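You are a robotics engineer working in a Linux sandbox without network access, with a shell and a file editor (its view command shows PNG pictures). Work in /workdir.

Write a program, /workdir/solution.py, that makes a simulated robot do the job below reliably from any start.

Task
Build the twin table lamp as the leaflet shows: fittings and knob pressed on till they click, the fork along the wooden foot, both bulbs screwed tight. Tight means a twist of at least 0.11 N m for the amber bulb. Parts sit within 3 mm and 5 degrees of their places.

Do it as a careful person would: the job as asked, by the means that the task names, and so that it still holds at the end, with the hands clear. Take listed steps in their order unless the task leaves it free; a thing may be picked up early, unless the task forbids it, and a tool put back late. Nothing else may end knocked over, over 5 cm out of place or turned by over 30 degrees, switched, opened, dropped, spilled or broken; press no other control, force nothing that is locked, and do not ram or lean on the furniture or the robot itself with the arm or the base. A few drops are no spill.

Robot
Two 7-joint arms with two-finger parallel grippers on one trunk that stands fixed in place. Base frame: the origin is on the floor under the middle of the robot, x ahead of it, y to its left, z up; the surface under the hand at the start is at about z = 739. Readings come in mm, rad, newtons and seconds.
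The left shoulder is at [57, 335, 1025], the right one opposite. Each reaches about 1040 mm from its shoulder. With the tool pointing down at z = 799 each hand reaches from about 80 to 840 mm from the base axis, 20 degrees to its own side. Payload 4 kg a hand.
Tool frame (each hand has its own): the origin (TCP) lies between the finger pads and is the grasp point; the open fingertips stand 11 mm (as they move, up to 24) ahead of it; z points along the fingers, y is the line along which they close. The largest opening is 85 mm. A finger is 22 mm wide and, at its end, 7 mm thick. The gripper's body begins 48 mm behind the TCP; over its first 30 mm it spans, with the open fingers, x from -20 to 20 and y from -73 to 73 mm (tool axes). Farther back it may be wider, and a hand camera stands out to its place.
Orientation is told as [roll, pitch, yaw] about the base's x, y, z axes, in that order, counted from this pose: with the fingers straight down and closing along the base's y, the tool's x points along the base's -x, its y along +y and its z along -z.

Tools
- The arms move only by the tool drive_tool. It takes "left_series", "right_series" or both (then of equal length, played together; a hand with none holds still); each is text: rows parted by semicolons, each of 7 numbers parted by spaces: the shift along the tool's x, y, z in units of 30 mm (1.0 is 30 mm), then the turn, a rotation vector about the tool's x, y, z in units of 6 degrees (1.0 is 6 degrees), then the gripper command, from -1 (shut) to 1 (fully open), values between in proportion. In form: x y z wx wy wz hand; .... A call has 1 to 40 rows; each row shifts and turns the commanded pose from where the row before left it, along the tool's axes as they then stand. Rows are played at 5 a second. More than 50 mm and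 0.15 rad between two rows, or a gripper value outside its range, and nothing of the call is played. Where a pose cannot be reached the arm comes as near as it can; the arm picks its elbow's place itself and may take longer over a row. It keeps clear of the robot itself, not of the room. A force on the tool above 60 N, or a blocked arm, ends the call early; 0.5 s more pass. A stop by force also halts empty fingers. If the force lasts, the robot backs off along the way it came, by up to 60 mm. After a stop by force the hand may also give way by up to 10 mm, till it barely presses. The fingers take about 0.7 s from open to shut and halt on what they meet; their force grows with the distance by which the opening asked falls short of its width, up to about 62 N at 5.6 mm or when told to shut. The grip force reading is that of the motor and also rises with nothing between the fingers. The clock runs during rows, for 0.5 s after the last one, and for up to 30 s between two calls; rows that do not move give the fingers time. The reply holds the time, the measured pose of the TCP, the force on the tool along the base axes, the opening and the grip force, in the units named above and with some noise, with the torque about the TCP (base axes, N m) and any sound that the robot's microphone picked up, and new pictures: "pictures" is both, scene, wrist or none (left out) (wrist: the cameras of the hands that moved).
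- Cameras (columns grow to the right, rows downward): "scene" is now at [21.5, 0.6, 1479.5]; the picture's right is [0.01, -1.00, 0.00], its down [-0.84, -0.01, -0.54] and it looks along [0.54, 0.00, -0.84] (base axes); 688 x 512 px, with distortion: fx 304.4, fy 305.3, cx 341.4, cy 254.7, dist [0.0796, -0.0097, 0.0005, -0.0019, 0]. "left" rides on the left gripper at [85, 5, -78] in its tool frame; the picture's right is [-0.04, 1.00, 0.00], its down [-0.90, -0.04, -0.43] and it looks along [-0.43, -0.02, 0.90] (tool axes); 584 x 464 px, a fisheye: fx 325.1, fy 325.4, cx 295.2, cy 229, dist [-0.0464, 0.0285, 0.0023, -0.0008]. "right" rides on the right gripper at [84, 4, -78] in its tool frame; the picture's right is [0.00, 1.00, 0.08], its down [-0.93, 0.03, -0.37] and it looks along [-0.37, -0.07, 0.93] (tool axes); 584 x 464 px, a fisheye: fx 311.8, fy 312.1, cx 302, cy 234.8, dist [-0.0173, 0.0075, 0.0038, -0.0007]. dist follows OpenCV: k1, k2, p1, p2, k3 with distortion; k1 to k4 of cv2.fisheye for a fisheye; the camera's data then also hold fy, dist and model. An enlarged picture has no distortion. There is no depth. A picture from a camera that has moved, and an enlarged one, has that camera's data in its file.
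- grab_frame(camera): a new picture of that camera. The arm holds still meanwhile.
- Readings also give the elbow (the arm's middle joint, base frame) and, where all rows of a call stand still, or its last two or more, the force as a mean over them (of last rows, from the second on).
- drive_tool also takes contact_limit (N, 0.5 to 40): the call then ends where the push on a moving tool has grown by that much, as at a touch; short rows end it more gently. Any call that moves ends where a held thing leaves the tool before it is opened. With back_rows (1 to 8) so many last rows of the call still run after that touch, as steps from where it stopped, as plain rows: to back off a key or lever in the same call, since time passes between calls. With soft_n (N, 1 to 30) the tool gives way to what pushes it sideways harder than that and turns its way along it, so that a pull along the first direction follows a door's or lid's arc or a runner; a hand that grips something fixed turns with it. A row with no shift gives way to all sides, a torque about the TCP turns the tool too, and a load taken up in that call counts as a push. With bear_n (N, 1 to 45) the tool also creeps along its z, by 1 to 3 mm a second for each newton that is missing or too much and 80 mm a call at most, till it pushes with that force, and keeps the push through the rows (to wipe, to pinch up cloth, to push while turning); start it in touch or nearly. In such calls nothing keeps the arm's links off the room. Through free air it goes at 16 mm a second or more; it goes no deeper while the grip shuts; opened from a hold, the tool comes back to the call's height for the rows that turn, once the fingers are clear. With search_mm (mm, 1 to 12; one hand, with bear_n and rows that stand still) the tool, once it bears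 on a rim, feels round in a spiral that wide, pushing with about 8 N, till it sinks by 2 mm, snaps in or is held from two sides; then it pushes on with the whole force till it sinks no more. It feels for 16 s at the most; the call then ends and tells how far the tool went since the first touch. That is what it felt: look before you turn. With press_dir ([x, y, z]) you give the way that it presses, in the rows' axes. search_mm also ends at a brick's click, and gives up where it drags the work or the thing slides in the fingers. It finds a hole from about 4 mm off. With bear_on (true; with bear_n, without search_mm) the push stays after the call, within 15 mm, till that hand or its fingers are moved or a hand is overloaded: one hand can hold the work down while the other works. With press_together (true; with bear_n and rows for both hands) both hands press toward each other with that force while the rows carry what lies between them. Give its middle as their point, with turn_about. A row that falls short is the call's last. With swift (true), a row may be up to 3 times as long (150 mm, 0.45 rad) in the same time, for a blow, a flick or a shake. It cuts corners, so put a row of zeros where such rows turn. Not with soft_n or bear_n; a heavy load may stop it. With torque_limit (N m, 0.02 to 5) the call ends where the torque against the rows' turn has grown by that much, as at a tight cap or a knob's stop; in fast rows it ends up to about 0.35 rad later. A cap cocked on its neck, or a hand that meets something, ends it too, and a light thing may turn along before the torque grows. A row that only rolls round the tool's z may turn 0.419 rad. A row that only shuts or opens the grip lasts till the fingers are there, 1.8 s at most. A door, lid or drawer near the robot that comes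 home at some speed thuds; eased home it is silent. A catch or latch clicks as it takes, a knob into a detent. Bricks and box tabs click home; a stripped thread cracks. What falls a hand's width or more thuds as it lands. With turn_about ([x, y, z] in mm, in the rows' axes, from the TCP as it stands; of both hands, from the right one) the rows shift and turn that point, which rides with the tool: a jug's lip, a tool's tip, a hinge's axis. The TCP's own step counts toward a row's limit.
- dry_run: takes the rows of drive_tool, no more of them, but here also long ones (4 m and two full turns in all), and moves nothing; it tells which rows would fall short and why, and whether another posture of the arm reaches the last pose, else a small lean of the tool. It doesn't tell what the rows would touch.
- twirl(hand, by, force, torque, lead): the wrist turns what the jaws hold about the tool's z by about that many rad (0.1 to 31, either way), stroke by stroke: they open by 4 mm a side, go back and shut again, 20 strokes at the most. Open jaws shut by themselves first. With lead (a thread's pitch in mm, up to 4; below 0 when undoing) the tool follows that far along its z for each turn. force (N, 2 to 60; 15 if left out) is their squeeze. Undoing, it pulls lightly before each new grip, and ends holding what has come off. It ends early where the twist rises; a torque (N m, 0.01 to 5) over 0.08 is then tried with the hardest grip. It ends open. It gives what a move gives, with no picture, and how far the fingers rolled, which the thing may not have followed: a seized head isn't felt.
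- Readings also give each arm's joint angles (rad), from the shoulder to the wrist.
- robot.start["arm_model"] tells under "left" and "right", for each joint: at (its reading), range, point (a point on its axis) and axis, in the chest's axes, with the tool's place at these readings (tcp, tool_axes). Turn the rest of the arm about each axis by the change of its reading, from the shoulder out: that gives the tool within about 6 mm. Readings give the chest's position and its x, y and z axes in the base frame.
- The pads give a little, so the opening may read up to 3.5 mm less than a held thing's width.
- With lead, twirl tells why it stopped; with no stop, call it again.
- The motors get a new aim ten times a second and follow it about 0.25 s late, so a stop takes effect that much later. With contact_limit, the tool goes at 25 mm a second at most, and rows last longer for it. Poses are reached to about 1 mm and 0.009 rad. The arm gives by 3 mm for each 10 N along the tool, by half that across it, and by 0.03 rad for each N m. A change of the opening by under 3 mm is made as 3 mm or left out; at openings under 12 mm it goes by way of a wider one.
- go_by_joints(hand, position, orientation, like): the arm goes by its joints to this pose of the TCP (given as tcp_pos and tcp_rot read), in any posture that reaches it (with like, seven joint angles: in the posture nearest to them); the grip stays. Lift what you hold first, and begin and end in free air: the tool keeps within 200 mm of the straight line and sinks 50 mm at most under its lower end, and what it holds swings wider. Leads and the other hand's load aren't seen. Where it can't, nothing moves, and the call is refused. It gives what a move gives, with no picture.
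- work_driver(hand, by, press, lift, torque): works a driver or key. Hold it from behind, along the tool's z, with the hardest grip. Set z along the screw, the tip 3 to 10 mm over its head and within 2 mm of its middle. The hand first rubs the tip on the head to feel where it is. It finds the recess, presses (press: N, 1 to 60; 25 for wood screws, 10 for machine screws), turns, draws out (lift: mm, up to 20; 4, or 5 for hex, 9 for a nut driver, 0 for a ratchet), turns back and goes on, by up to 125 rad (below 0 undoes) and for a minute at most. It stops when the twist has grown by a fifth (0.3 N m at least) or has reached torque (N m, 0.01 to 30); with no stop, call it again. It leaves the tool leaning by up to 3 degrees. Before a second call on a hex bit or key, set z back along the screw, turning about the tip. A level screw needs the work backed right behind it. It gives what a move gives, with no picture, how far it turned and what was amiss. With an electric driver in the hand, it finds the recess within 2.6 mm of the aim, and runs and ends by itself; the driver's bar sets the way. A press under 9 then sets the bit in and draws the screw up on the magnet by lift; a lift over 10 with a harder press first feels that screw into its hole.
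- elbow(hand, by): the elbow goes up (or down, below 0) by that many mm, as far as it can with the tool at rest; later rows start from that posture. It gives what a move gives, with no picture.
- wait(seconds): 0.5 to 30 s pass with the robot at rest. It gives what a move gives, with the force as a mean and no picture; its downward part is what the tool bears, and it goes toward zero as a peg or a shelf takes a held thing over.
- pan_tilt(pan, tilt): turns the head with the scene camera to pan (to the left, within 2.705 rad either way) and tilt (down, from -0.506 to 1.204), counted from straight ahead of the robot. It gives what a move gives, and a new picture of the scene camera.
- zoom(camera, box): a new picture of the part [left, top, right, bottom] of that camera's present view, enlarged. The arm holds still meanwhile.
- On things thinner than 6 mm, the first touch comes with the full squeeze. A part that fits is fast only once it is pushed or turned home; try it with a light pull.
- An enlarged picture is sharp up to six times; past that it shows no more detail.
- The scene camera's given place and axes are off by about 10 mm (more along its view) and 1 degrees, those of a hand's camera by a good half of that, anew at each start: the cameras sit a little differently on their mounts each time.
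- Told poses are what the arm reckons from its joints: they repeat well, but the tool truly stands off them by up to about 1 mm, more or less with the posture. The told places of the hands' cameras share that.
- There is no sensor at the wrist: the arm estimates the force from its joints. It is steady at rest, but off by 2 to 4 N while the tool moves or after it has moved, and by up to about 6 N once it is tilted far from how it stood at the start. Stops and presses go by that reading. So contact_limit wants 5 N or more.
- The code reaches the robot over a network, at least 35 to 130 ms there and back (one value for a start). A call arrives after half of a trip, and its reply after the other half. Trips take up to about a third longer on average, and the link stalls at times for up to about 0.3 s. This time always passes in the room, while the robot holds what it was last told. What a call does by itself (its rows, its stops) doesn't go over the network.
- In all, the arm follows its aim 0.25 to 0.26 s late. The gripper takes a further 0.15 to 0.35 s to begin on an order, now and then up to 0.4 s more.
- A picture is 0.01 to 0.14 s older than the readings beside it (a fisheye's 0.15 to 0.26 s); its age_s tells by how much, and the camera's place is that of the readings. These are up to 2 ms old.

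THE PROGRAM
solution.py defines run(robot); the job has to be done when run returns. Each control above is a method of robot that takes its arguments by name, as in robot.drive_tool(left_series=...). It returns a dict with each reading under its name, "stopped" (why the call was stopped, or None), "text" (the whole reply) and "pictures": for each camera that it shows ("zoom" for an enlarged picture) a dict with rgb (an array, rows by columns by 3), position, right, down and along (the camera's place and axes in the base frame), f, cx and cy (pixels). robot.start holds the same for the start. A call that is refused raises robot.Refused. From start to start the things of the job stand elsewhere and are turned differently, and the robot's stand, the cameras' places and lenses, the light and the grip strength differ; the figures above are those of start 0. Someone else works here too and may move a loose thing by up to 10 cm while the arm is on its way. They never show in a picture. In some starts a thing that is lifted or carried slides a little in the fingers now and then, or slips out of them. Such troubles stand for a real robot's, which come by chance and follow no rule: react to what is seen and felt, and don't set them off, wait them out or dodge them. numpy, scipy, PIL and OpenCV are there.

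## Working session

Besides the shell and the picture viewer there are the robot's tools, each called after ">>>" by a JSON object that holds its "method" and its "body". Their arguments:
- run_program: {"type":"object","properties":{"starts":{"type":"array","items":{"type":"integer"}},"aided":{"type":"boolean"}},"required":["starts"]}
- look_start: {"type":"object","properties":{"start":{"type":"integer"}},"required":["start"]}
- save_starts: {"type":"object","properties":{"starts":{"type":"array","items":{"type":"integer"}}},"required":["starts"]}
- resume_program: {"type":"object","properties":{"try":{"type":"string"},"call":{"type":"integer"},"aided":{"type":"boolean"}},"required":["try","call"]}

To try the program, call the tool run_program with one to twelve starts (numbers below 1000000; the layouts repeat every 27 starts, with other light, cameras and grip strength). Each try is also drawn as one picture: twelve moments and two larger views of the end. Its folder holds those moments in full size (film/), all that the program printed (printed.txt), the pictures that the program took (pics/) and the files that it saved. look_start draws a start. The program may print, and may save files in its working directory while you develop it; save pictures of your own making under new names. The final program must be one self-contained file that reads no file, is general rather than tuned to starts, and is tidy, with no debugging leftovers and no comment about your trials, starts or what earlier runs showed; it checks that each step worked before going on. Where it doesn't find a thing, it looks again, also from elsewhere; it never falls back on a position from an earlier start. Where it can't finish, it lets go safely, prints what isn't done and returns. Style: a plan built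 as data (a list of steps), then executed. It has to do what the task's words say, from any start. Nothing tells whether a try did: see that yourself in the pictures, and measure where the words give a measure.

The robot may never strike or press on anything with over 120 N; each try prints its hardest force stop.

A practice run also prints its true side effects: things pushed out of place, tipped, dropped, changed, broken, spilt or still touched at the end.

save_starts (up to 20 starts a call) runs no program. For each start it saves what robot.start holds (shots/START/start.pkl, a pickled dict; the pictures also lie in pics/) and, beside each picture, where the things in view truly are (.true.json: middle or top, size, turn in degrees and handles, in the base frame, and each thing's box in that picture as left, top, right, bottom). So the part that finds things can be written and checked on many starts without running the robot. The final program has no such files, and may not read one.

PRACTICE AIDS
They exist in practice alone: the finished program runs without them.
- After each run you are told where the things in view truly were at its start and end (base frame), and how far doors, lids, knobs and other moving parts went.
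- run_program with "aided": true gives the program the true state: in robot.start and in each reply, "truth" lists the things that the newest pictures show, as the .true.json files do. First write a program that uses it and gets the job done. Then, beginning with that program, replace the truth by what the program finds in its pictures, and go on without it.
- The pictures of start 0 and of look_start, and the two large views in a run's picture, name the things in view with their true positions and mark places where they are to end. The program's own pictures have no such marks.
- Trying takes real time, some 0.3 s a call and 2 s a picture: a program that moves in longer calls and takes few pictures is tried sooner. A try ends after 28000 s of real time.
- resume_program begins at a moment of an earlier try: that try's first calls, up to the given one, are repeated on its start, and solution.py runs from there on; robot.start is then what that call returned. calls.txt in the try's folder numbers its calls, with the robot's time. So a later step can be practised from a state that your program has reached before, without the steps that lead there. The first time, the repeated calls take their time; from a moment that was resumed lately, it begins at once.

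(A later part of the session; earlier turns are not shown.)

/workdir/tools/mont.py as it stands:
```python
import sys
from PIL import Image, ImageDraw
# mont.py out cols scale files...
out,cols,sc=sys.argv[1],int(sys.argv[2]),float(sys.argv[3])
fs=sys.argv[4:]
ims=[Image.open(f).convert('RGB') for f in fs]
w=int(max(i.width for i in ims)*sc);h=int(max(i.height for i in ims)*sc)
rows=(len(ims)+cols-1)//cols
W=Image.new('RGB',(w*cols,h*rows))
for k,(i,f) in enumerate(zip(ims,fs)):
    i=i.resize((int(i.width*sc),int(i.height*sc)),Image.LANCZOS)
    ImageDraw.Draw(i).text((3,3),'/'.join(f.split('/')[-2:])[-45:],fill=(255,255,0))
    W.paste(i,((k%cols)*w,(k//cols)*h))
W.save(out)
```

View /tmp/m.png

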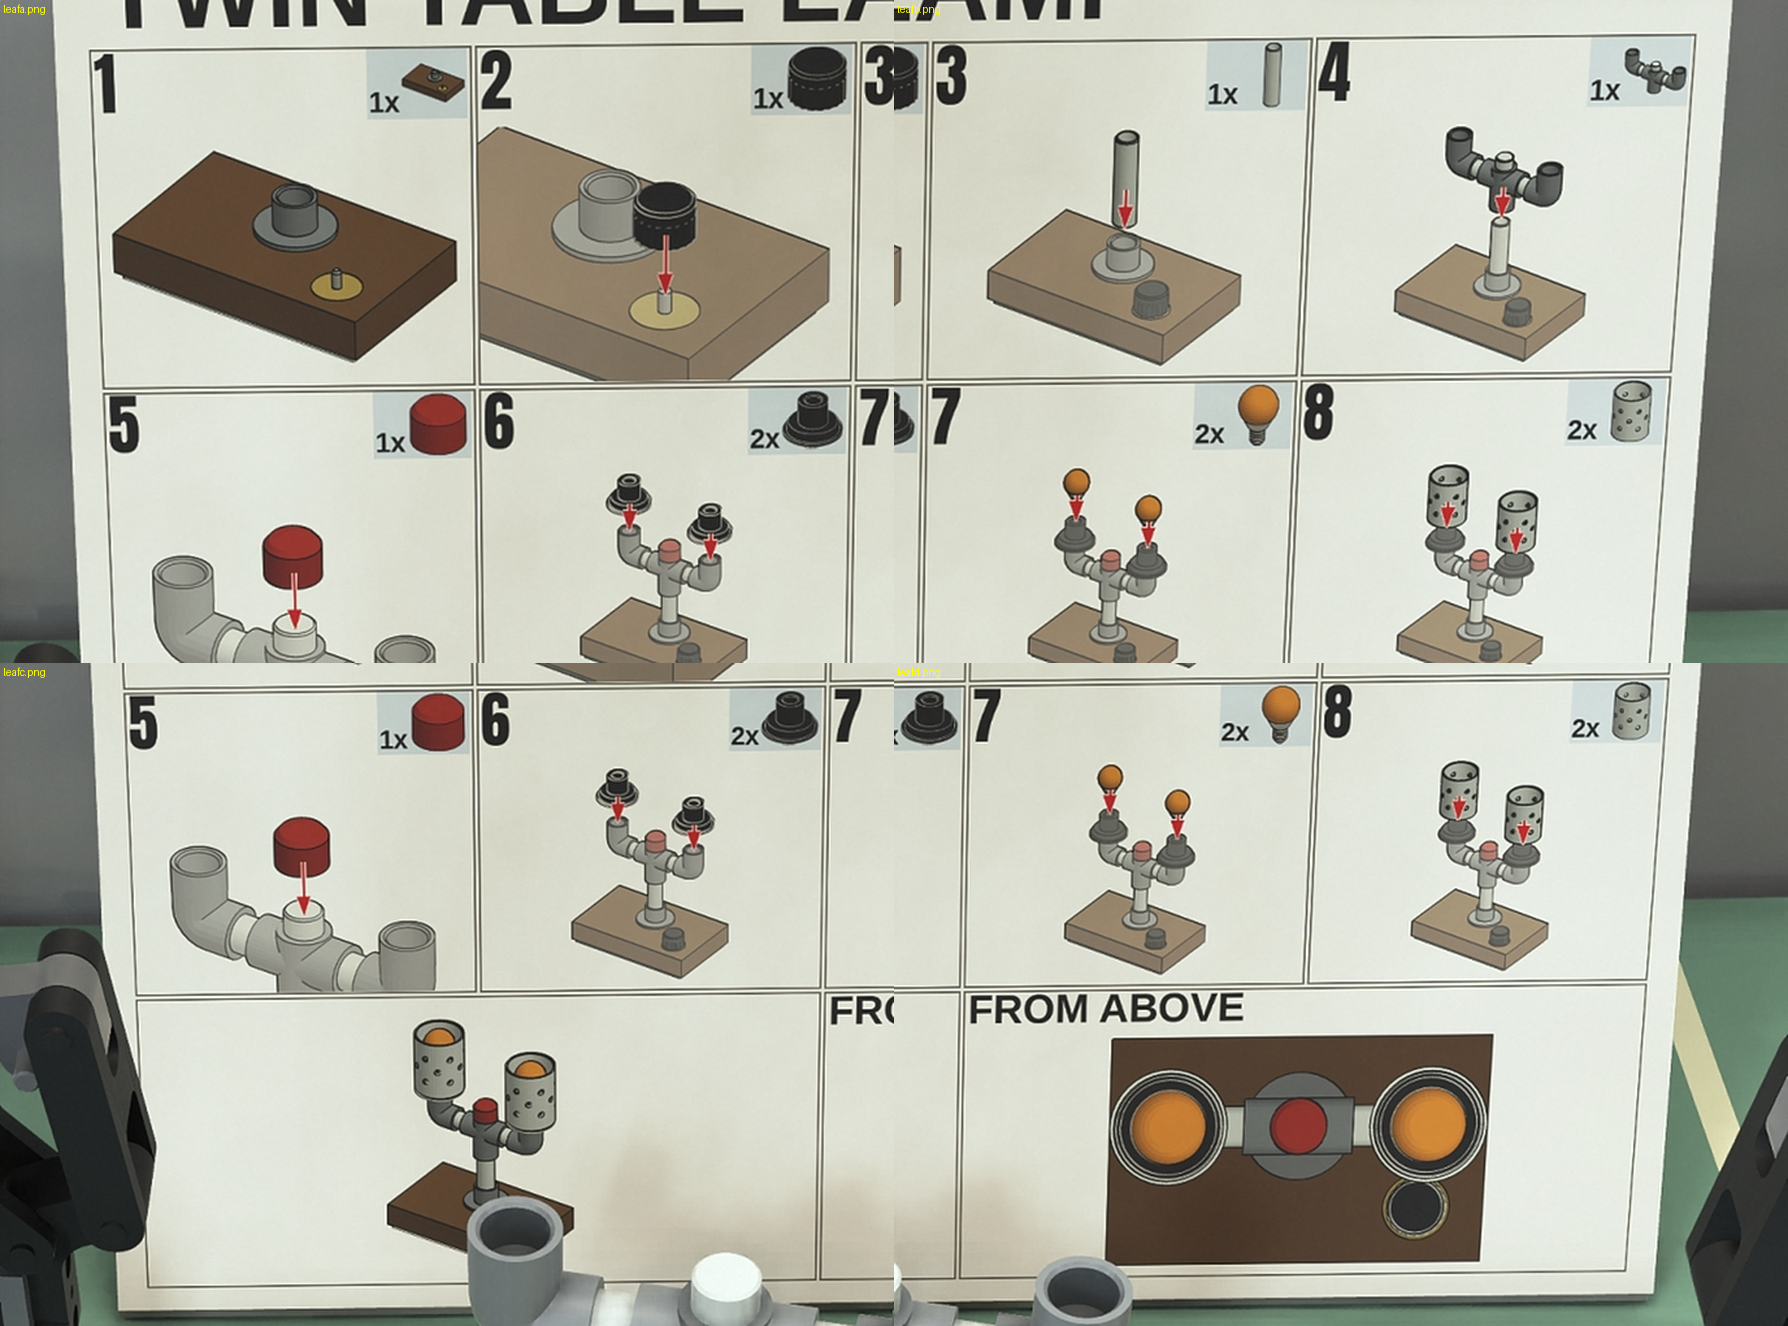

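```bash
cd /workdir; cat > solution.py <<'E'
import numpy as np, cv2, pickle
from PIL import Image
def proj(p,P):
    d=np.asarray(P,float)-p['position']
    c=np.array([d@p['right'],d@p['down'],d@p['along']])
    K=np.array([[p['f'],0,p['cx']],[0,p.get('fy',p['f']),p['cy']],[0,0,1]])
    if p.get('model')=='fisheye':
        return cv2.fisheye.projectPoints(c.reshape(1,1,3),np.zeros(3),np.zeros(3),K,np.array(p['dist']))[0].ravel()
    return cv2.projectPoints(c.reshape(1,1,3),np.zeros(3),np.zeros(3),K,np.array(p.get('dist',np.zeros(5))))[0].ravel()
def run(robot):
    s=robot.start['pictures']['scene']
    for i,t in enumerate(robot.start['truth']):
        if any(w in t['name'] for w in ('gland','opal','parts block')): continue
        u,v=proj(s,t['centre'])
        w=max(22,max(t['size'])*0.33)
        r=robot.zoom(camera='scene',box=[u-w,v-w*.75,u+w,v+w*.75])
        p=r['pictures']['zoom']
        print(t['name'],r['text'],p['f'])
        Image.fromarray(p['rgb']).save(f"z{i:02d}.png")
E
```

```text
(no output)
```

>>> {"method": "run_program", "body": {"starts": [4], "aided": true}}

```text
start 4: the program ran to its end; ended at 3 s after 12 calls; force stops 0; side effects: none; picture: runs/003_start4/film.png
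truly, at the start (base frame, mm): wooden lamp foot middle [489.0, -75.0, 771.0], turned -179.0 degrees; drilled pipe shade middle [488.0, 148.0, 777.0], turned 102.0 degrees; drilled pipe shade middle [724.0, 201.0, 777.0], turned 35.0 degrees; black dimmer knob middle [699.0, -366.0, 751.0], turned 22.0 degrees; white stem pipe middle [569.0, 69.0, 782.0], turned -71.0 degrees; grey pipe fork middle [740.0, -33.0, 796.0], turned -101.0 degrees; red end cap middle [646.0, -144.0, 752.0], turned -77.0 degrees; black lamp holder middle [426.0, -325.0, 766.0], turned -156.0 degrees; amber bulb middle [655.0, 2.0, 757.0], turned 148.0 degrees; black lamp holder middle [607.0, -344.0, 767.0], turned -119.0 degrees; amber bulb middle [747.0, -161.0, 757.0], turned 62.0 degrees; blue gland nut middle [529.0, 265.0, 767.0], turned -106.0 degrees; opal bulb middle [632.0, 237.0, 775.0], turned -106.0 degrees; white cable gland middle [579.0, 252.0, 763.0], turned -106.0 degrees; drilled parts block middle [579.0, 252.0, 754.0], turned -106.0 degrees; four-hole block middle [621.0, -248.0, 752.0], turned -87.0 degrees
truly, at the end (base frame, mm): wooden lamp foot middle [489.0, -75.0, 771.0], turned -179.0 degrees; drilled pipe shade middle [488.0, 148.0, 777.0], turned 102.0 degrees; drilled pipe shade middle [724.0, 201.0, 777.0], turned 35.0 degrees; black dimmer knob middle [699.0, -366.0, 751.0], turned 22.0 degrees; white stem pipe middle [569.0, 69.0, 782.0], turned -71.0 degrees; grey pipe fork middle [740.0, -33.0, 796.0], turned -101.0 degrees; red end cap middle [646.0, -144.0, 752.0], turned -77.0 degrees; black lamp holder middle [426.0, -325.0, 766.0], turned -156.0 degrees; amber bulb middle [655.0, 2.0, 757.0], turned 148.0 degrees; black lamp holder middle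 [607.0, -344.0, 767.0], turned -119.0 degrees; amber bulb middle [747.0, -161.0, 757.0], turned 62.0 degrees; blue gland nut middle [529.0, 265.0, 767.0], turned -106.0 degrees; opal bulb middle [632.0, 237.0, 775.0], turned -106.0 degrees; white cable gland middle [579.0, 252.0, 763.0], turned -106.0 degrees; drilled parts block middle [579.0, 252.0, 754.0], turned -106.0 degrees; four-hole block middle [621.0, -248.0, 752.0], turned -87.0 degrees
wooden lamp foot 5.71 times; it has an f, cx and cy of its own 2083.1
drilled pipe shade 14.68 times; it has an f, cx and cy of its own 5355.2
drilled pipe shade 14.68 times; it has an f, cx and cy of its own 5355.2
black dimmer knob 15.05 times; it has an f, cx and cy of its own 5489.0
white stem pipe 12.84 times; it has an f, cx and cy of its own 4681.5
grey pipe fork 6.81 times; it has an f, cx and cy of its own 2483.7
red end cap 15.05 times; it has an f, cx and cy of its own 5489.0
black lamp holder 15.05 times; it has an f, cx and cy of its own 5489.0
amber bulb 15.05 times; it has an f, cx and cy of its own 5489.0
black lamp holder 15.05 times; it has an f, cx and cy of its own 5489.0
amber bulb 15.05 times; it has an f, cx and cy of its own 5489.0
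four-hole block 7.34 times; it has an f, cx and cy of its own 2677.6
```

```bash
cd /workdir/runs/003_start4; python3 ../../tools/mont.py /tmp/m.png 4 0.65 z*.png
```

```text
(no output)
```

View /tmp/m.png

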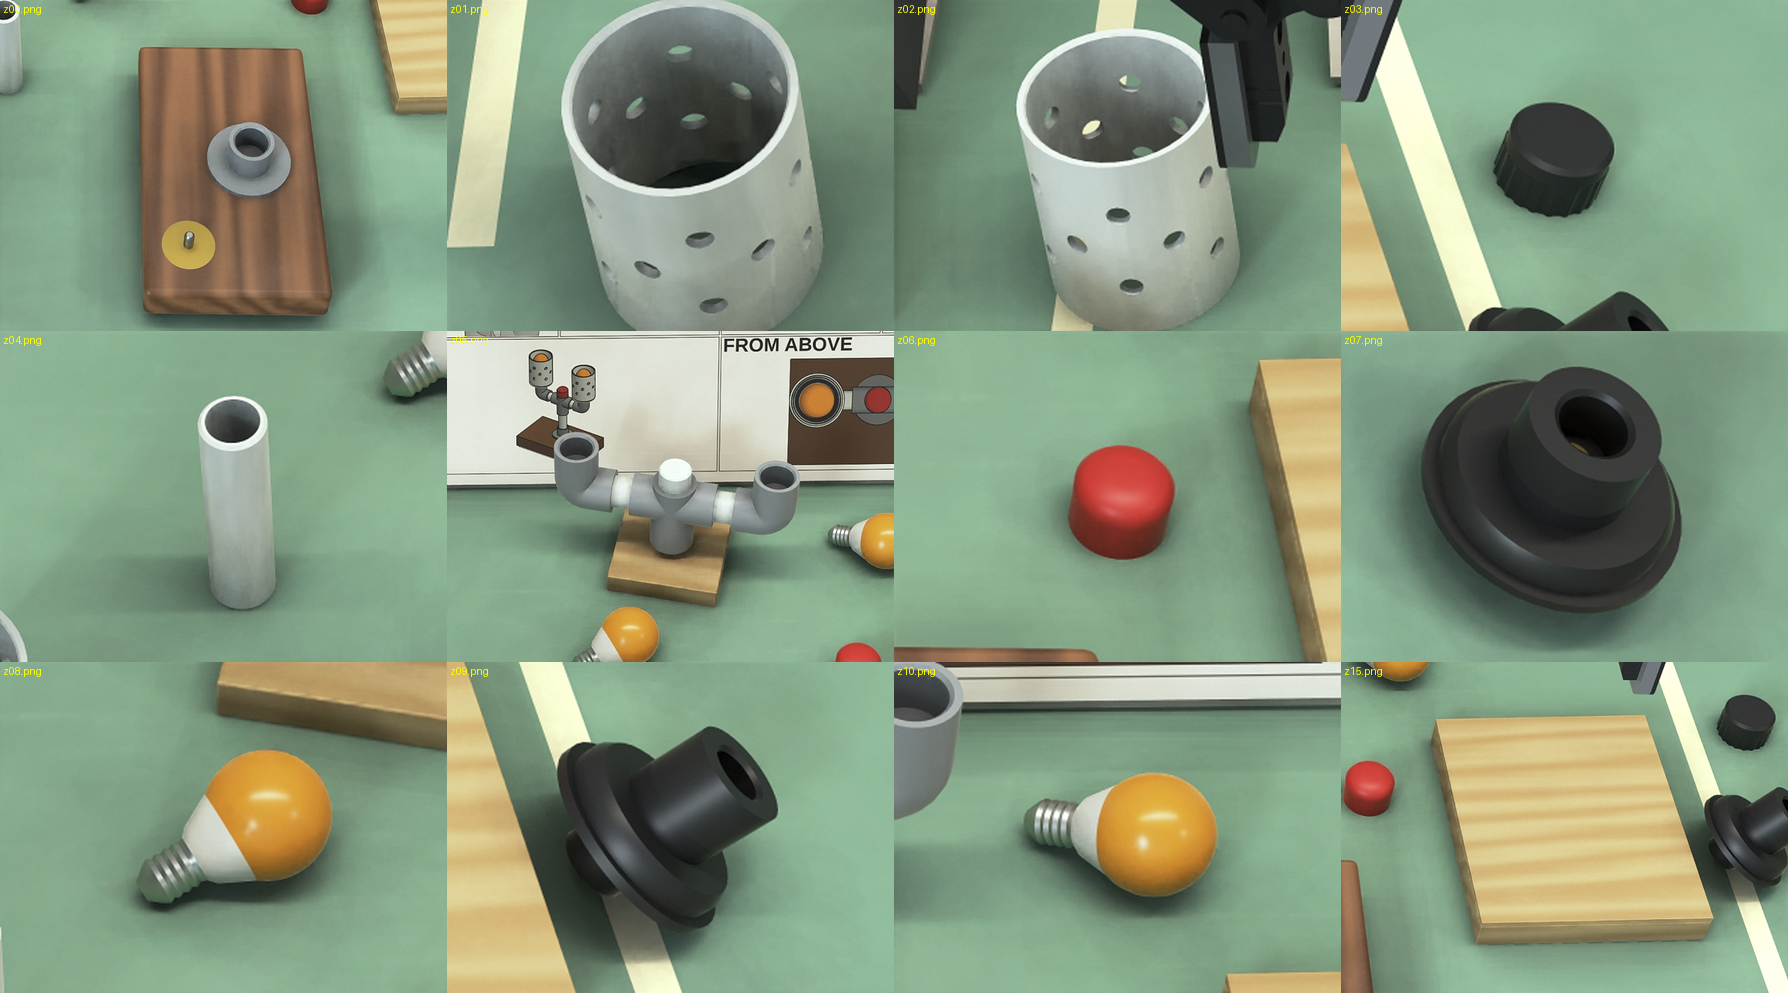

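```bash
cd /workdir; cat > tools/truth.py <<'E'
import json,glob,pickle
def things(i):
    seen={}
    for c in ('scene','left','right'):
        for t in json.load(open(f'/workdir/shots/{i}/pics/000_{c}.true.json'))['things']:
            seen[(t['name'],tuple(t['centre']))]=t
    return sorted(seen.values(),key=lambda t:t['name'])
E
python3 -c "
import sys; sys.path.insert(0,'tools')
from truth import *
from collections import defaultdict
D=defaultdict(list)
for i in range(12):
    for t in things(i): D[t['name']].append((i,t))
    d=pickle.load(open(f'shots/{i}/start.pkl','rb'))
    print(i,d['left_tcp_pos'],d['left_tcp_rot'],d['right_tcp_pos'],d['right_tcp_rot'],d['chest position'],d['head pan, tilt'],[ (p['f'],p['rgb'].shape[:2]) for p in d['pictures'].values()])
for n,l in D.items():
    if any(w in n for w in ('gland','opal','parts block')): continue
    print(n, l[0][1]['size'])
    print('   ',' | '.join(f\"{i}:{int(t['centre'][0])},{int(t['centre'][1])},{int(t['centre'][2])} y{int(t['yaw'])}\"+(f\" t{t['tilt']}\" if t['tilt'] else '')+(f\" L{int(t['size'][0])}\" if 'foot' in n else '') for i,t in l))
"
```

```text
0 [480.6, 254.8, 1048.5] [0.0, -0.002, 0.0] [532.9, -107.7, 1013.2] [0.002, -0.002, 0.0] [0.2, 0.2, 1024.9] [0.009, 1.005] [(304.4, (512, 688)), (311.8, (464, 584)), (325.1, (464, 584))]
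1 [443.4, 121.4, 1063.8] [0.0, 0.0, 0.001] [485.7, -244.1, 1064.9] [0.0, 0.0, 0.0] [0.0, 0.2, 1024.7] [-0.082, 0.909] [(322.2, (512, 688)), (333.9, (464, 584)), (312.2, (464, 584))]
2 [544.5, 311.4, 994.1] [0.0, -0.002, 0.0] [516.6, -168.2, 984.2] [0.0, 0.0, 0.0] [0.0, -0.2, 1024.9] [-0.305, 0.871] [(307.8, (512, 688)), (333.6, (464, 584)), (331.1, (464, 584))]
3 [504.0, 203.3, 1014.1] [0.0, 0.0, 0.0] [443.5, -121.8, 1076.1] [0.0, 0.0, 0.0] [0.1, -0.1, 1024.7] [-0.127, 0.841] [(344.1, (512, 688)), (302.4, (464, 584)), (322.6, (464, 584))]
4 [517.6, 165.4, 1019.0] [0.0, 0.0, -0.002] [485.6, -244.2, 1027.9] [0.0, 0.0, -0.002] [-0.1, 0.1, 1025.0] [0.037, 0.81] [(364.7, (512, 688)), (314.8, (464, 584)), (336.3, (464, 584))]
5 [487.2, 242.5, 1025.2] [0.0, 0.0, 0.004] [483.4, -248.8, 1015.6] [0.0, 0.0, 0.0] [-0.0, -0.1, 1024.9] [0.059, 0.927] [(252.5, (512, 688)), (311.0, (464, 584)), (325.8, (464, 584))]
6 [461.7, 288.7, 1076.9] [0.0, -0.004, 0.002] [440.1, -133.0, 1054.1] [0.0, 0.0, -0.002] [0.2, 0.1, 1024.9] [0.031, 0.93] [(286.2, (512, 688)), (316.3, (464, 584)), (336.6, (464, 584))]
7 [475.6, 261.8, 1032.9] [0.0, 0.002, -0.002] [436.3, -145.0, 1045.7] [-0.002, 0.0, 0.0] [-0.1, 0.1, 1024.8] [-0.045, 0.997] [(300.7, (512, 688)), (326.6, (464, 584)), (329.6, (464, 584))]
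8 [421.9, 182.6, 1069.4] [0.0, 0.0, 0.0] [439.8, -133.7, 1059.4] [0.0, -0.002, 0.0] [0.0, -0.1, 1024.7] [0.113, 0.937] [(273.7, (512, 688)), (339.7, (464, 584)), (311.1, (464, 584))]
9 [470.3, 271.5, 1008.8] [-0.002, 0.0, 0.0] [421.2, -183.9, 1090.9] [0.0, 0.0, 0.0] [0.0, 0.0, 1024.7] [0.127, 0.871] [(333.8, (512, 688)), (333.7, (464, 584)), (322.0, (464, 584))]
10 [489.3, 236.9, 1056.1] [-0.002, -0.002, 0.001] [429.2, -164.5, 1059.0] [0.0, 0.0, 0.0] [-0.0, -0.2, 1024.5] [0.003, 0.812] [(342.0, (512, 688)), (328.2, (464, 584)), (320.0, (464, 584))]
11 [430.9, 160.6, 1083.0] [0.0, 0.0, 0.0] [459.3, -290.8, 1089.8] [0.0, -0.002, 0.0] [-0.1, -0.1, 1024.9] [-0.218, 0.988] [(326.2, (512, 688)), (312.5, (464, 584)), (312.7, (464, 584))]
amber bulb [34.0, 34.0, 54.0]
    0:608,-259,753 y-73 t71 | 0:715,-95,753 y179 t71 | 1:711,-353,756 y-74 t71 | 1:749,-225,756 y-120 t71 | 2:779,-237,748 y170 t71 | 2:680,64,748 y118 t71 | 3:740,-84,752 y-152 t71 | 3:516,-185,752 y-56 t71 | 4:655,2,757 y148 t71 | 4:747,-161,757 y62 t71 | 5:669,148,750 y157 t71 | 5:495,-129,750 y-170 t71 | 6:411,-11,754 y162 t71 | 6:742,-240,754 y6 t71 | 7:404,-124,747 y166 t71 | 7:706,-235,747 y-93 t71 | 8:612,190,755 y28 t71 | 8:736,-172,755 y-154 t71 | 9:685,-67,754 y-82 t71 | 9:705,-233,754 y180 t71 | 10:780,-238,747 y148 t71 | 10:707,-253,747 y-61 t71 | 11:718,-261,745 y-50 t71 | 11:579,-29,745 y-37 t71
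black dimmer knob [26.0, 26.0, 17.0]
    0:698,-43,748 y87 | 1:616,241,751 y19 | 2:519,-300,743 y56 | 3:676,147,747 y-117 | 4:699,-366,751 y22 | 5:592,250,745 y42 | 6:734,-77,749 y139 | 7:672,189,742 y-167 | 8:372,148,750 y-79 | 9:698,15,749 y-74 | 10:751,-61,743 y-168 | 11:621,-5,740 y78
black lamp holder [53.0, 53.0, 45.0]
    0:741,-167,762 y-96 | 0:494,-152,762 y49 t36 | 1:503,-253,765 y154 | 1:499,-131,765 y50 | 2:472,-27,757 y-61 | 2:528,-166,757 y7 | 3:364,-122,761 y-87 | 3:438,-19,761 y-50 | 4:426,-325,766 y-156 | 4:607,-344,767 y-119 t37 | 5:813,-274,759 y-4 | 5:540,-281,759 y109 | 6:456,64,763 y180 | 6:601,-280,763 y-39 | 7:716,-125,756 y-137 | 7:494,-243,756 y-25 | 8:700,-94,764 y-94 | 8:462,-107,764 y123 | 9:525,-89,763 y170 | 9:592,-179,763 y-132 | 10:489,-186,756 y-139 | 10:771,-139,756 y164 | 11:657,-337,754 y-2 | 11:444,-246,754 y-66
drilled pipe shade [53.0, 53.0, 66.0]
    0:580,73,772 y-175 | 0:591,199,772 y179 | 1:609,164,776 y-119 | 1:767,223,776 y-137 | 2:753,242,767 y-80 | 2:565,219,767 y50 | 3:653,303,771 y-18 | 3:724,315,771 y-71 | 4:488,148,777 y102 | 4:724,201,777 y35 | 5:504,184,769 y-51 | 5:675,-17,769 y-34 | 6:660,168,773 y96 | 6:763,199,773 y47 | 7:341,248,766 y-122 | 7:581,-12,766 y-176 | 8:709,197,775 y-158 | 8:460,112,775 y-79 | 9:611,296,773 y-39 | 9:728,161,773 y149 | 10:419,168,767 y-83 | 10:720,196,767 y-53 | 11:368,201,765 y-40 | 11:465,129,765 y98
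four-hole block [113.0, 131.0, 19.0]
    0:592,-121,749 y-58 | 1:622,-216,752 y-96 t180 | 3:604,-85,748 y-81 | 4:621,-248,752 y-87 t180 | 5:653,-205,745 y-107 t180 | 6:591,-174,750 y-92 | 7:552,-136,742 y-114 t180 | 8:589,-183,751 y40 t180 | 11:593,-225,741 y-88
grey pipe fork [142.0, 26.0, 64.0]
    0:742,101,790 y-73 | 1:703,24,788 y-67 | 2:777,58,785 y-149 | 3:757,121,789 y-72 | 4:740,-33,796 y-101 | 5:755,91,787 y0 | 6:745,79,785 y151 | 7:688,64,785 y-103 | 8:729,53,793 y-105 | 9:805,44,791 y-86 | 10:725,98,779 y61 | 11:659,138,783 y9
red end cap [25.0, 25.0, 19.0]
    0:654,145,749 y-53 | 1:802,51,752 y50 | 2:625,208,744 y3 | 3:715,-186,748 y36 | 4:646,-144,752 y-77 | 5:726,-118,746 y-155 | 6:630,276,750 y-141 | 7:606,115,743 y-110 | 8:659,26,751 y-113 | 9:701,267,750 y171 | 10:548,273,743 y-165 | 11:626,-128,741 y-179
white stem pipe [19.0, 18.0, 75.0]
    0:512,232,777 y-114 | 1:627,109,781 y-62 | 2:479,116,772 y-108 | 3:572,243,776 y-86 | 4:569,69,782 y-71 | 5:643,45,774 y-62 | 6:467,147,778 y-131 | 7:474,193,771 y-135 | 8:416,62,780 y-76 | 9:650,144,778 y-95 | 10:565,203,771 y-59 | 11:553,65,769 y-102
wooden lamp foot [169.0, 103.0, 53.0]
    0:354,72,766 y49 L169 | 1:523,-19,770 y10 L173 | 2:598,7,761 y-87 L169 | 3:585,84,765 y-80 L171 | 4:489,-75,771 y-179 L180 | 5:531,33,763 y84 L171 | 6:597,17,767 y-91 L168 | 7:426,59,760 y-87 L174 | 8:577,51,769 y-90 L174 | 9:565,57,767 y-175 L171 | 10:552,29,760 y-36 L168 | 11:420,-77,758 y145 L171
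peg block [67.0, 67.0, 39.0]
    1:718,40,761 y-115
cream lamp holder [26.0, 26.0, 38.0]
    2:561,413,753 y-95 | 5:546,416,755 y-49 | 9:573,443,759 y-108 | 10:474,429,753 y-75
```

>>> {"method": "look_start", "body": {"start": 1}}

```text
time: 0.0
left_tcp_pos: [443.4, 121.4, 1063.8]
left_tcp_rot: [0.0, 0.0, 0.001]
left_ft_force: [0.0, 0.0, 0.0]
left_wrist_torque: [0.0, 0.0, 0.0]
left_finger_gap: 85.3
left_gripper_force: 0.1
left_joint angles: [0.094, 0.363, -0.588, 1.417, 0.201, 1.421, 2.459]
left_elbow: [205.8, 323.1, 1419.1]
right_tcp_pos: [485.7, -244.1, 1064.9]
right_tcp_rot: [0.0, 0.0, 0.0]
right_ft_force: [0.0, 0.0, 0.0]
right_wrist_torque: [0.0, 0.0, 0.0]
right_finger_gap: 85.3
right_gripper_force: 0.0
right_joint angles: [-0.494, 0.522, -1.15, 1.414, 0.475, 1.504, 2.508]
right_elbow: [235.9, -434.9, 1392.0]
chest position: [0.0, 0.2, 1024.7]
chest axes: [[1.0, 0.0004, 0.0], [-0.0004, 1.0, 0.0], [0.0, 0.0, 1.0]]
head pan, tilt: [-0.082, 0.909]
pictures: runs/004_start1/pics/000_scene.png, runs/004_start1/pics/000_right.png, runs/004_start1/pics/000_left.png
```

```bash
cd /workdir/runs/004_start1/pics; python3 ../../../tools/mont.py /tmp/m.png 3 1 000_scene.png 000_right.png 000_left.png
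```

```text
(no output)
```

View /tmp/m.png

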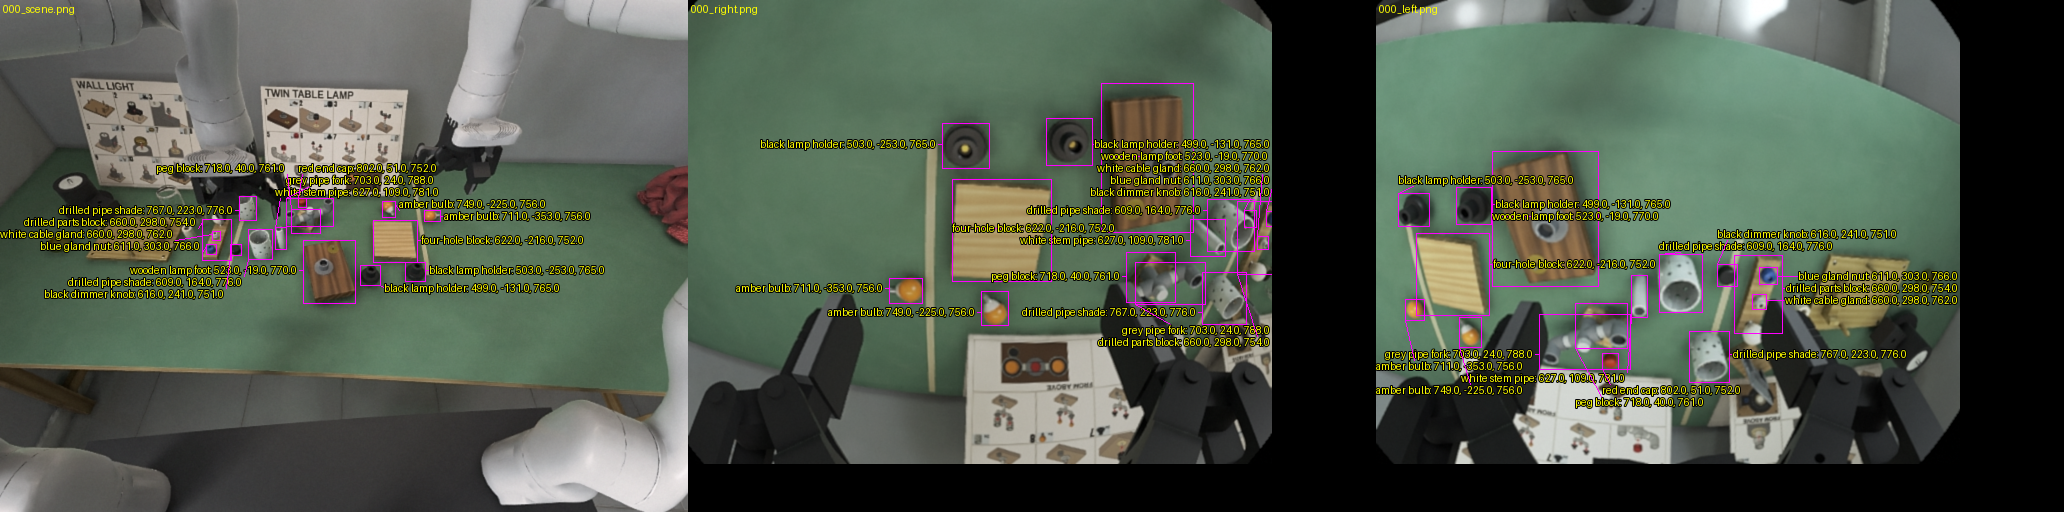

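```bash
cd /workdir; mkdir -p src exp
cat > exp/base0.py <<'E'
import numpy as np, cv2, pickle, time
from scipy.spatial.transform import Rotation as Rot
from PIL import Image
R0=np.diag([-1.,1,-1])
def rv(v): return Rot.from_rotvec(v).as_matrix()
def ori(yaw,lean=(0,0)):
    return rv([lean[0],lean[1],0])@rv([0,0,yaw])@R0
def proj(p,P):
    d=np.asarray(P,float)-p['position']
    c=np.array([d@p['right'],d@p['down'],d@p['along']])
    K=np.array([[p['f'],0,p['cx']],[0,p.get('fy',p['f']),p['cy']],[0,0,1]])
    if p.get('model')=='fisheye':
        return cv2.fisheye.projectPoints(c.reshape(1,1,3),np.zeros(3),np.zeros(3),K,np.array(p['dist']))[0].ravel()
    return cv2.projectPoints(c.reshape(1,1,3),np.zeros(3),np.zeros(3),K,np.array(p.get('dist',np.zeros(5))))[0].ravel()
class Arm:
    def __init__(s,robot,h):
        s.r=robot;s.h=h;s.last=robot.start;s.g=1
        s.read(robot.start)
        c=robot.start['pictures'][h]; s.cam=c
        s.cR=s.R.T@np.array([c['right'],c['down'],c['along']]).T; s.cp=s.R.T@(c['position']-s.p)
        s.yaw=0;s.lean=np.zeros(2)
    def read(s,r):
        s.last=r
        s.p=np.array(r[s.h+'_tcp_pos']);s.R=Rot.from_euler('xyz',r[s.h+'_tcp_rot']).as_matrix()@R0
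        s.q=r[s.h+'_joint angles']
    def go(s,p,yaw=None,lean=(0,0),step=40,g=None,**kw):
        if yaw is None: yaw=s.yaw
        if g is not None: s.g=g/42.5-1
        p=np.array(p,float);lean=np.array(lean,float)
        n=int(max(1,np.ceil(np.linalg.norm(p-s.p)/step),np.ceil((abs(yaw-s.yaw)+np.linalg.norm(lean-s.lean))/.13)))
        P=[(s.p+(p-s.p)*t,ori(s.yaw+(yaw-s.yaw)*t,s.lean+(lean-s.lean)*t)) for t in np.arange(1,n+1)/n]
        t0=time.time()
        for k in range(0,n,40):
            a,A=s.p,s.R;rows=[]
            for b,B in P[k:k+40]:
                rows.append(list(A.T@(b-a)/30)+list(Rot.from_matrix(A.T@B).as_rotvec()/np.radians(6))+[s.g]);a,A=b,B
            r=s.r.drive_tool(**{s.h+'_series':';'.join(' '.join(f'{x:.5f}' for x in w) for w in rows)},**kw)
            s.read(r)
        s.yaw=yaw;s.lean=lean
        print(s.h,'go',p.round(1),round(yaw,2),lean.round(2),'err',(s.p-p).round(1),Rot.from_matrix(s.R@B.T).as_rotvec().round(3),'q',s.q,'elb',r[s.h+'_elbow'],'F',r[s.h+'_ft_force'],r['stopped'],'n',n,'t',r['time'],round(time.time()-t0,1))
        return r
    def camnow(s):
        R=s.R@s.cR
        return dict(s.cam,position=s.p+s.R@s.cp,right=R[:,0],down=R[:,1],along=R[:,2])
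    def zoom(s,P,rad,name):
        c=s.camnow();u,v=proj(c,P);w=rad/np.linalg.norm(P-c['position'])*c['f']
        t0=time.time()
        r=s.r.zoom(camera=s.h,box=[max(0,u-w*1.26),max(0,v-w),min(584,u+w*1.26),min(464,v+w)])
        p=r['pictures']['zoom']; print('zoom',name,round(u),round(v),round(w),r['text'],p['rgb'].shape,p['f'],p['cx'],p['cy'],round(time.time()-t0,1))
        s.save(p,name)
    def save(s,p,name):
        Image.fromarray(p['rgb']).save(name+'.png')
        pickle.dump(dict({k:v for k,v in p.items() if k!='rgb'},p=s.p,R=s.R,q=s.q),open(name+'.pkl','wb'))
    def frame(s,name):
        s.save(s.r.grab_frame(camera=s.h)['pictures'][s.h],name)
    def look(s,P,dist,yaw,lean=(0,0),off=(0,0)):
        R=ori(yaw,lean);d=np.array([off[0],off[1],1.]);d/=np.linalg.norm(d)
        return s.go(P-R@(s.cp+s.cR@d*dist),yaw,lean)
E
cat > exp/e1.py <<'E'
def run(robot):
    T={t['name']:t for t in robot.start['truth']}
    f=T['wooden lamp foot'];P=np.array(f['centre'])+[0,0,5]
    L=Arm(robot,'left');A=Arm(robot,'right')
    r=L.go([250,520,1100],0.5); print(r['text']); print(r.keys())
    k=0
    for yaw,lean,off,d in [(0,(0,0),(0,0),260),(0,(0,0),(.4,-.2),280),(0,(0,0),(-.4,-.2),280),(0,(0,0),(0,-.3),200),(0,(0,-.5),(0,0),240),(0,(0,.4),(0,0),240),(-.8,(.5,0),(0,0),240),(-.8,(-.5,0),(0,0),240),(-1.6,(0,0),(0,0),240),(-2.4,(0,0),(0,0),240),(-3.14,(0,0),(0,0),240),(-4.6,(0,0),(0,0),240)]:
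        A.look(P,d,yaw,lean,off)
        A.zoom(P,85,f'c{k:02d}');k+=1
        if k==1:
            A.frame('full0')
            for i in range(3): A.go(A.p)
            p=A.p.copy()
            for dx in (0.3,0.6,1,2,0,0): A.go(p+[dx,0,0])
E
cat exp/base0.py exp/e1.py > solution.py
```

```text
(no output)
```

>>> {"method": "run_program", "body": {"starts": [4], "aided": true}}

```text
start 4: the program ran to its end; ended at 40 s after 35 calls; force stops 0; side effects: none; picture: runs/005_start4/film.png
truly, at the start (base frame, mm): wooden lamp foot middle [489.0, -75.0, 771.0], turned -179.0 degrees; drilled pipe shade middle [488.0, 148.0, 777.0], turned 102.0 degrees; drilled pipe shade middle [724.0, 201.0, 777.0], turned 35.0 degrees; black dimmer knob middle [699.0, -366.0, 751.0], turned 22.0 degrees; white stem pipe middle [569.0, 69.0, 782.0], turned -71.0 degrees; grey pipe fork middle [740.0, -33.0, 796.0], turned -101.0 degrees; red end cap middle [646.0, -144.0, 752.0], turned -77.0 degrees; black lamp holder middle [426.0, -325.0, 766.0], turned -156.0 degrees; amber bulb middle [655.0, 2.0, 757.0], turned 148.0 degrees; black lamp holder middle [607.0, -344.0, 767.0], turned -119.0 degrees; amber bulb middle [747.0, -161.0, 757.0], turned 62.0 degrees; blue gland nut middle [529.0, 265.0, 767.0], turned -106.0 degrees; opal bulb middle [632.0, 237.0, 775.0], turned -106.0 degrees; white cable gland middle [579.0, 252.0, 763.0], turned -106.0 degrees; drilled parts block middle [579.0, 252.0, 754.0], turned -106.0 degrees; four-hole block middle [621.0, -248.0, 752.0], turned -87.0 degrees
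truly, at the end (base frame, mm): wooden lamp foot middle [489.0, -75.0, 771.0], turned -179.0 degrees; drilled pipe shade middle [488.0, 148.0, 777.0], turned 102.0 degrees; drilled pipe shade middle [724.0, 201.0, 777.0], turned 35.0 degrees; black dimmer knob middle [699.0, -366.0, 751.0], turned 22.0 degrees; white stem pipe middle [569.0, 69.0, 782.0], turned -71.0 degrees; grey pipe fork middle [740.0, -33.0, 796.0], turned -101.0 degrees; red end cap middle [646.0, -144.0, 752.0], turned -77.0 degrees; black lamp holder middle [426.0, -325.0, 766.0], turned -156.0 degrees; amber bulb middle [655.0, 2.0, 757.0], turned 148.0 degrees; black lamp holder middle [607.0, -344.0, 767.0], turned -119.0 degrees; amber bulb middle [747.0, -161.0, 757.0], turned 62.0 degrees; four-hole block middle [621.0, -248.0, 752.0], turned -87.0 degrees; peg block middle [740.0, -33.0, 762.0], turned -101.0 degrees; opal bulb middle [632.0, 237.0, 775.0], turned -106.0 degrees; white cable gland middle [579.0, 252.0, 763.0], turned -106.0 degrees; blue gland nut middle [529.0, 265.0, 767.0], turned -106.0 degrees
 300.3 459.0 0.6
right go [406.  -81.6 900.2] 0 [ 0.  -0.5] err [-0.2 -0.9 -0.3] [-0.004 -0.006 -0.002] q [0.517, 0.365, -0.483, 2.18, 1.129, 0.644, 1.25] elb [190.9, -263.0, 1418.9] F [-0.4, 1.2, -2.2] None n 4 t 21.8 0.8
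zoom c04 292 224 112 1.81 times; it has an f, cx and cy of its own (584, 584, 3) 568.9 286.5 293.1 0.6
right go [534.7 -81.6 918.3] 0 [0.  0.4] err [ 0.7  0.7 -0.1] [0.003 0.005 0.003] q [0.138, 1.058, -0.799, 0.831, 0.417, 1.761, 2.433] elb [422.1, -287.2, 1235.9] F [0.4, 0.3, 0.5] None n 7 t 24.3 1.3
zoom c05 288 225 111 1.81 times; it has an f, cx and cy of its own (584, 584, 3) 570.6 295.0 291.7 0.9
right go [ 475. -142.  909.] -0.8 [0.5 0. ] err [ 0.  -0.2 -0.3] [-0.006 -0.003 -0.004] q [-0.513, 0.67, -0.932, 1.85, 0.072, 0.707, 2.026] elb [280.1, -462.9, 1357.9] F [0.5, 1.0, -0.3] None n 12 t 27.6 1.5
zoom c06 290 223 112 1.80 times; it has an f, cx and cy of its own (584, 584, 3) 567.6 290.6 295.3 0.6
right go [4.750e+02 7.000e-01 9.043e+02] -0.8 [-0.5  0. ] err [-0.3  0.7  0.6] [ 0.004  0.002 -0.003] q [0.709, 0.956, -0.367, 0.963, 0.564, 1.696, 1.295] elb [324.0, -111.1, 1269.0] F [0.4, 0.1, -0.7] None n 8 t 30.0 1.3
zoom c07 289 226 111 1.82 times; it has an f, cx and cy of its own (584, 584, 3) 573.5 292.2 289.5 0.9
right go [482.8 -61.5 924.8] -1.6 [0. 0.] err [ 0.6 -0.2 -0.6] [ 0.002 -0.004  0.007] q [0.337, 0.592, -0.367, 1.492, 0.227, 1.096, 0.798] elb [281.9, -258.0, 1375.1] F [-0.5, 1.4, 0.8] None n 10 t 32.8 1.3
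zoom c08 288 225 112 1.80 times; it has an f, cx and cy of its own (584, 584, 3) 568.1 296.0 290.5 0.6
right go [494.3 -61.1 924.8] -2.4 [0. 0.] err [-0.5  0.7  0.7] [-0.001 -0.001 -0.005] q [0.457, 0.588, -0.159, 1.456, 0.101, 1.107, 0.099] elb [271.1, -231.9, 1375.0] F [-0.1, 0.2, 0.5] None n 7 t 35.1 1.1
zoom c09 291 225 111 1.82 times; it has an f, cx and cy of its own (584, 584, 3) 572.1 289.1 292.3 0.8
right go [502.3 -68.4 924.8] -3.14 [0. 0.] err [-0.2 -0.2  0.1] [0.004 0.005 0.002] q [0.541, 0.586, 0.023, 1.447, -0.019, 1.11, -0.511] elb [263.0, -214.1, 1375.0] F [0.0, 0.0, -0.6] None n 6 t 37.1 0.9
zoom c10 290 224 112 1.81 times; it has an f, cx and cy of its own (584, 584, 3) 568.9 290.5 294.4 0.7
right go [497.1 -87.5 924.8] -4.6 [0. 0.] err [-0.6 -0.5 -1. ] [-0.002 -0.003 -0.006] q [0.75, 0.569, 0.393, 1.522, -0.23, 1.094, -1.773] elb [231.0, -178.0, 1378.0] F [0.8, 0.4, 0.5] None n 12 t 40.3 1.6
zoom c11 289 226 112 1.80 times; it has an f, cx and cy of its own (584, 584, 3) 567.3 292.0 288.5 0.9
```

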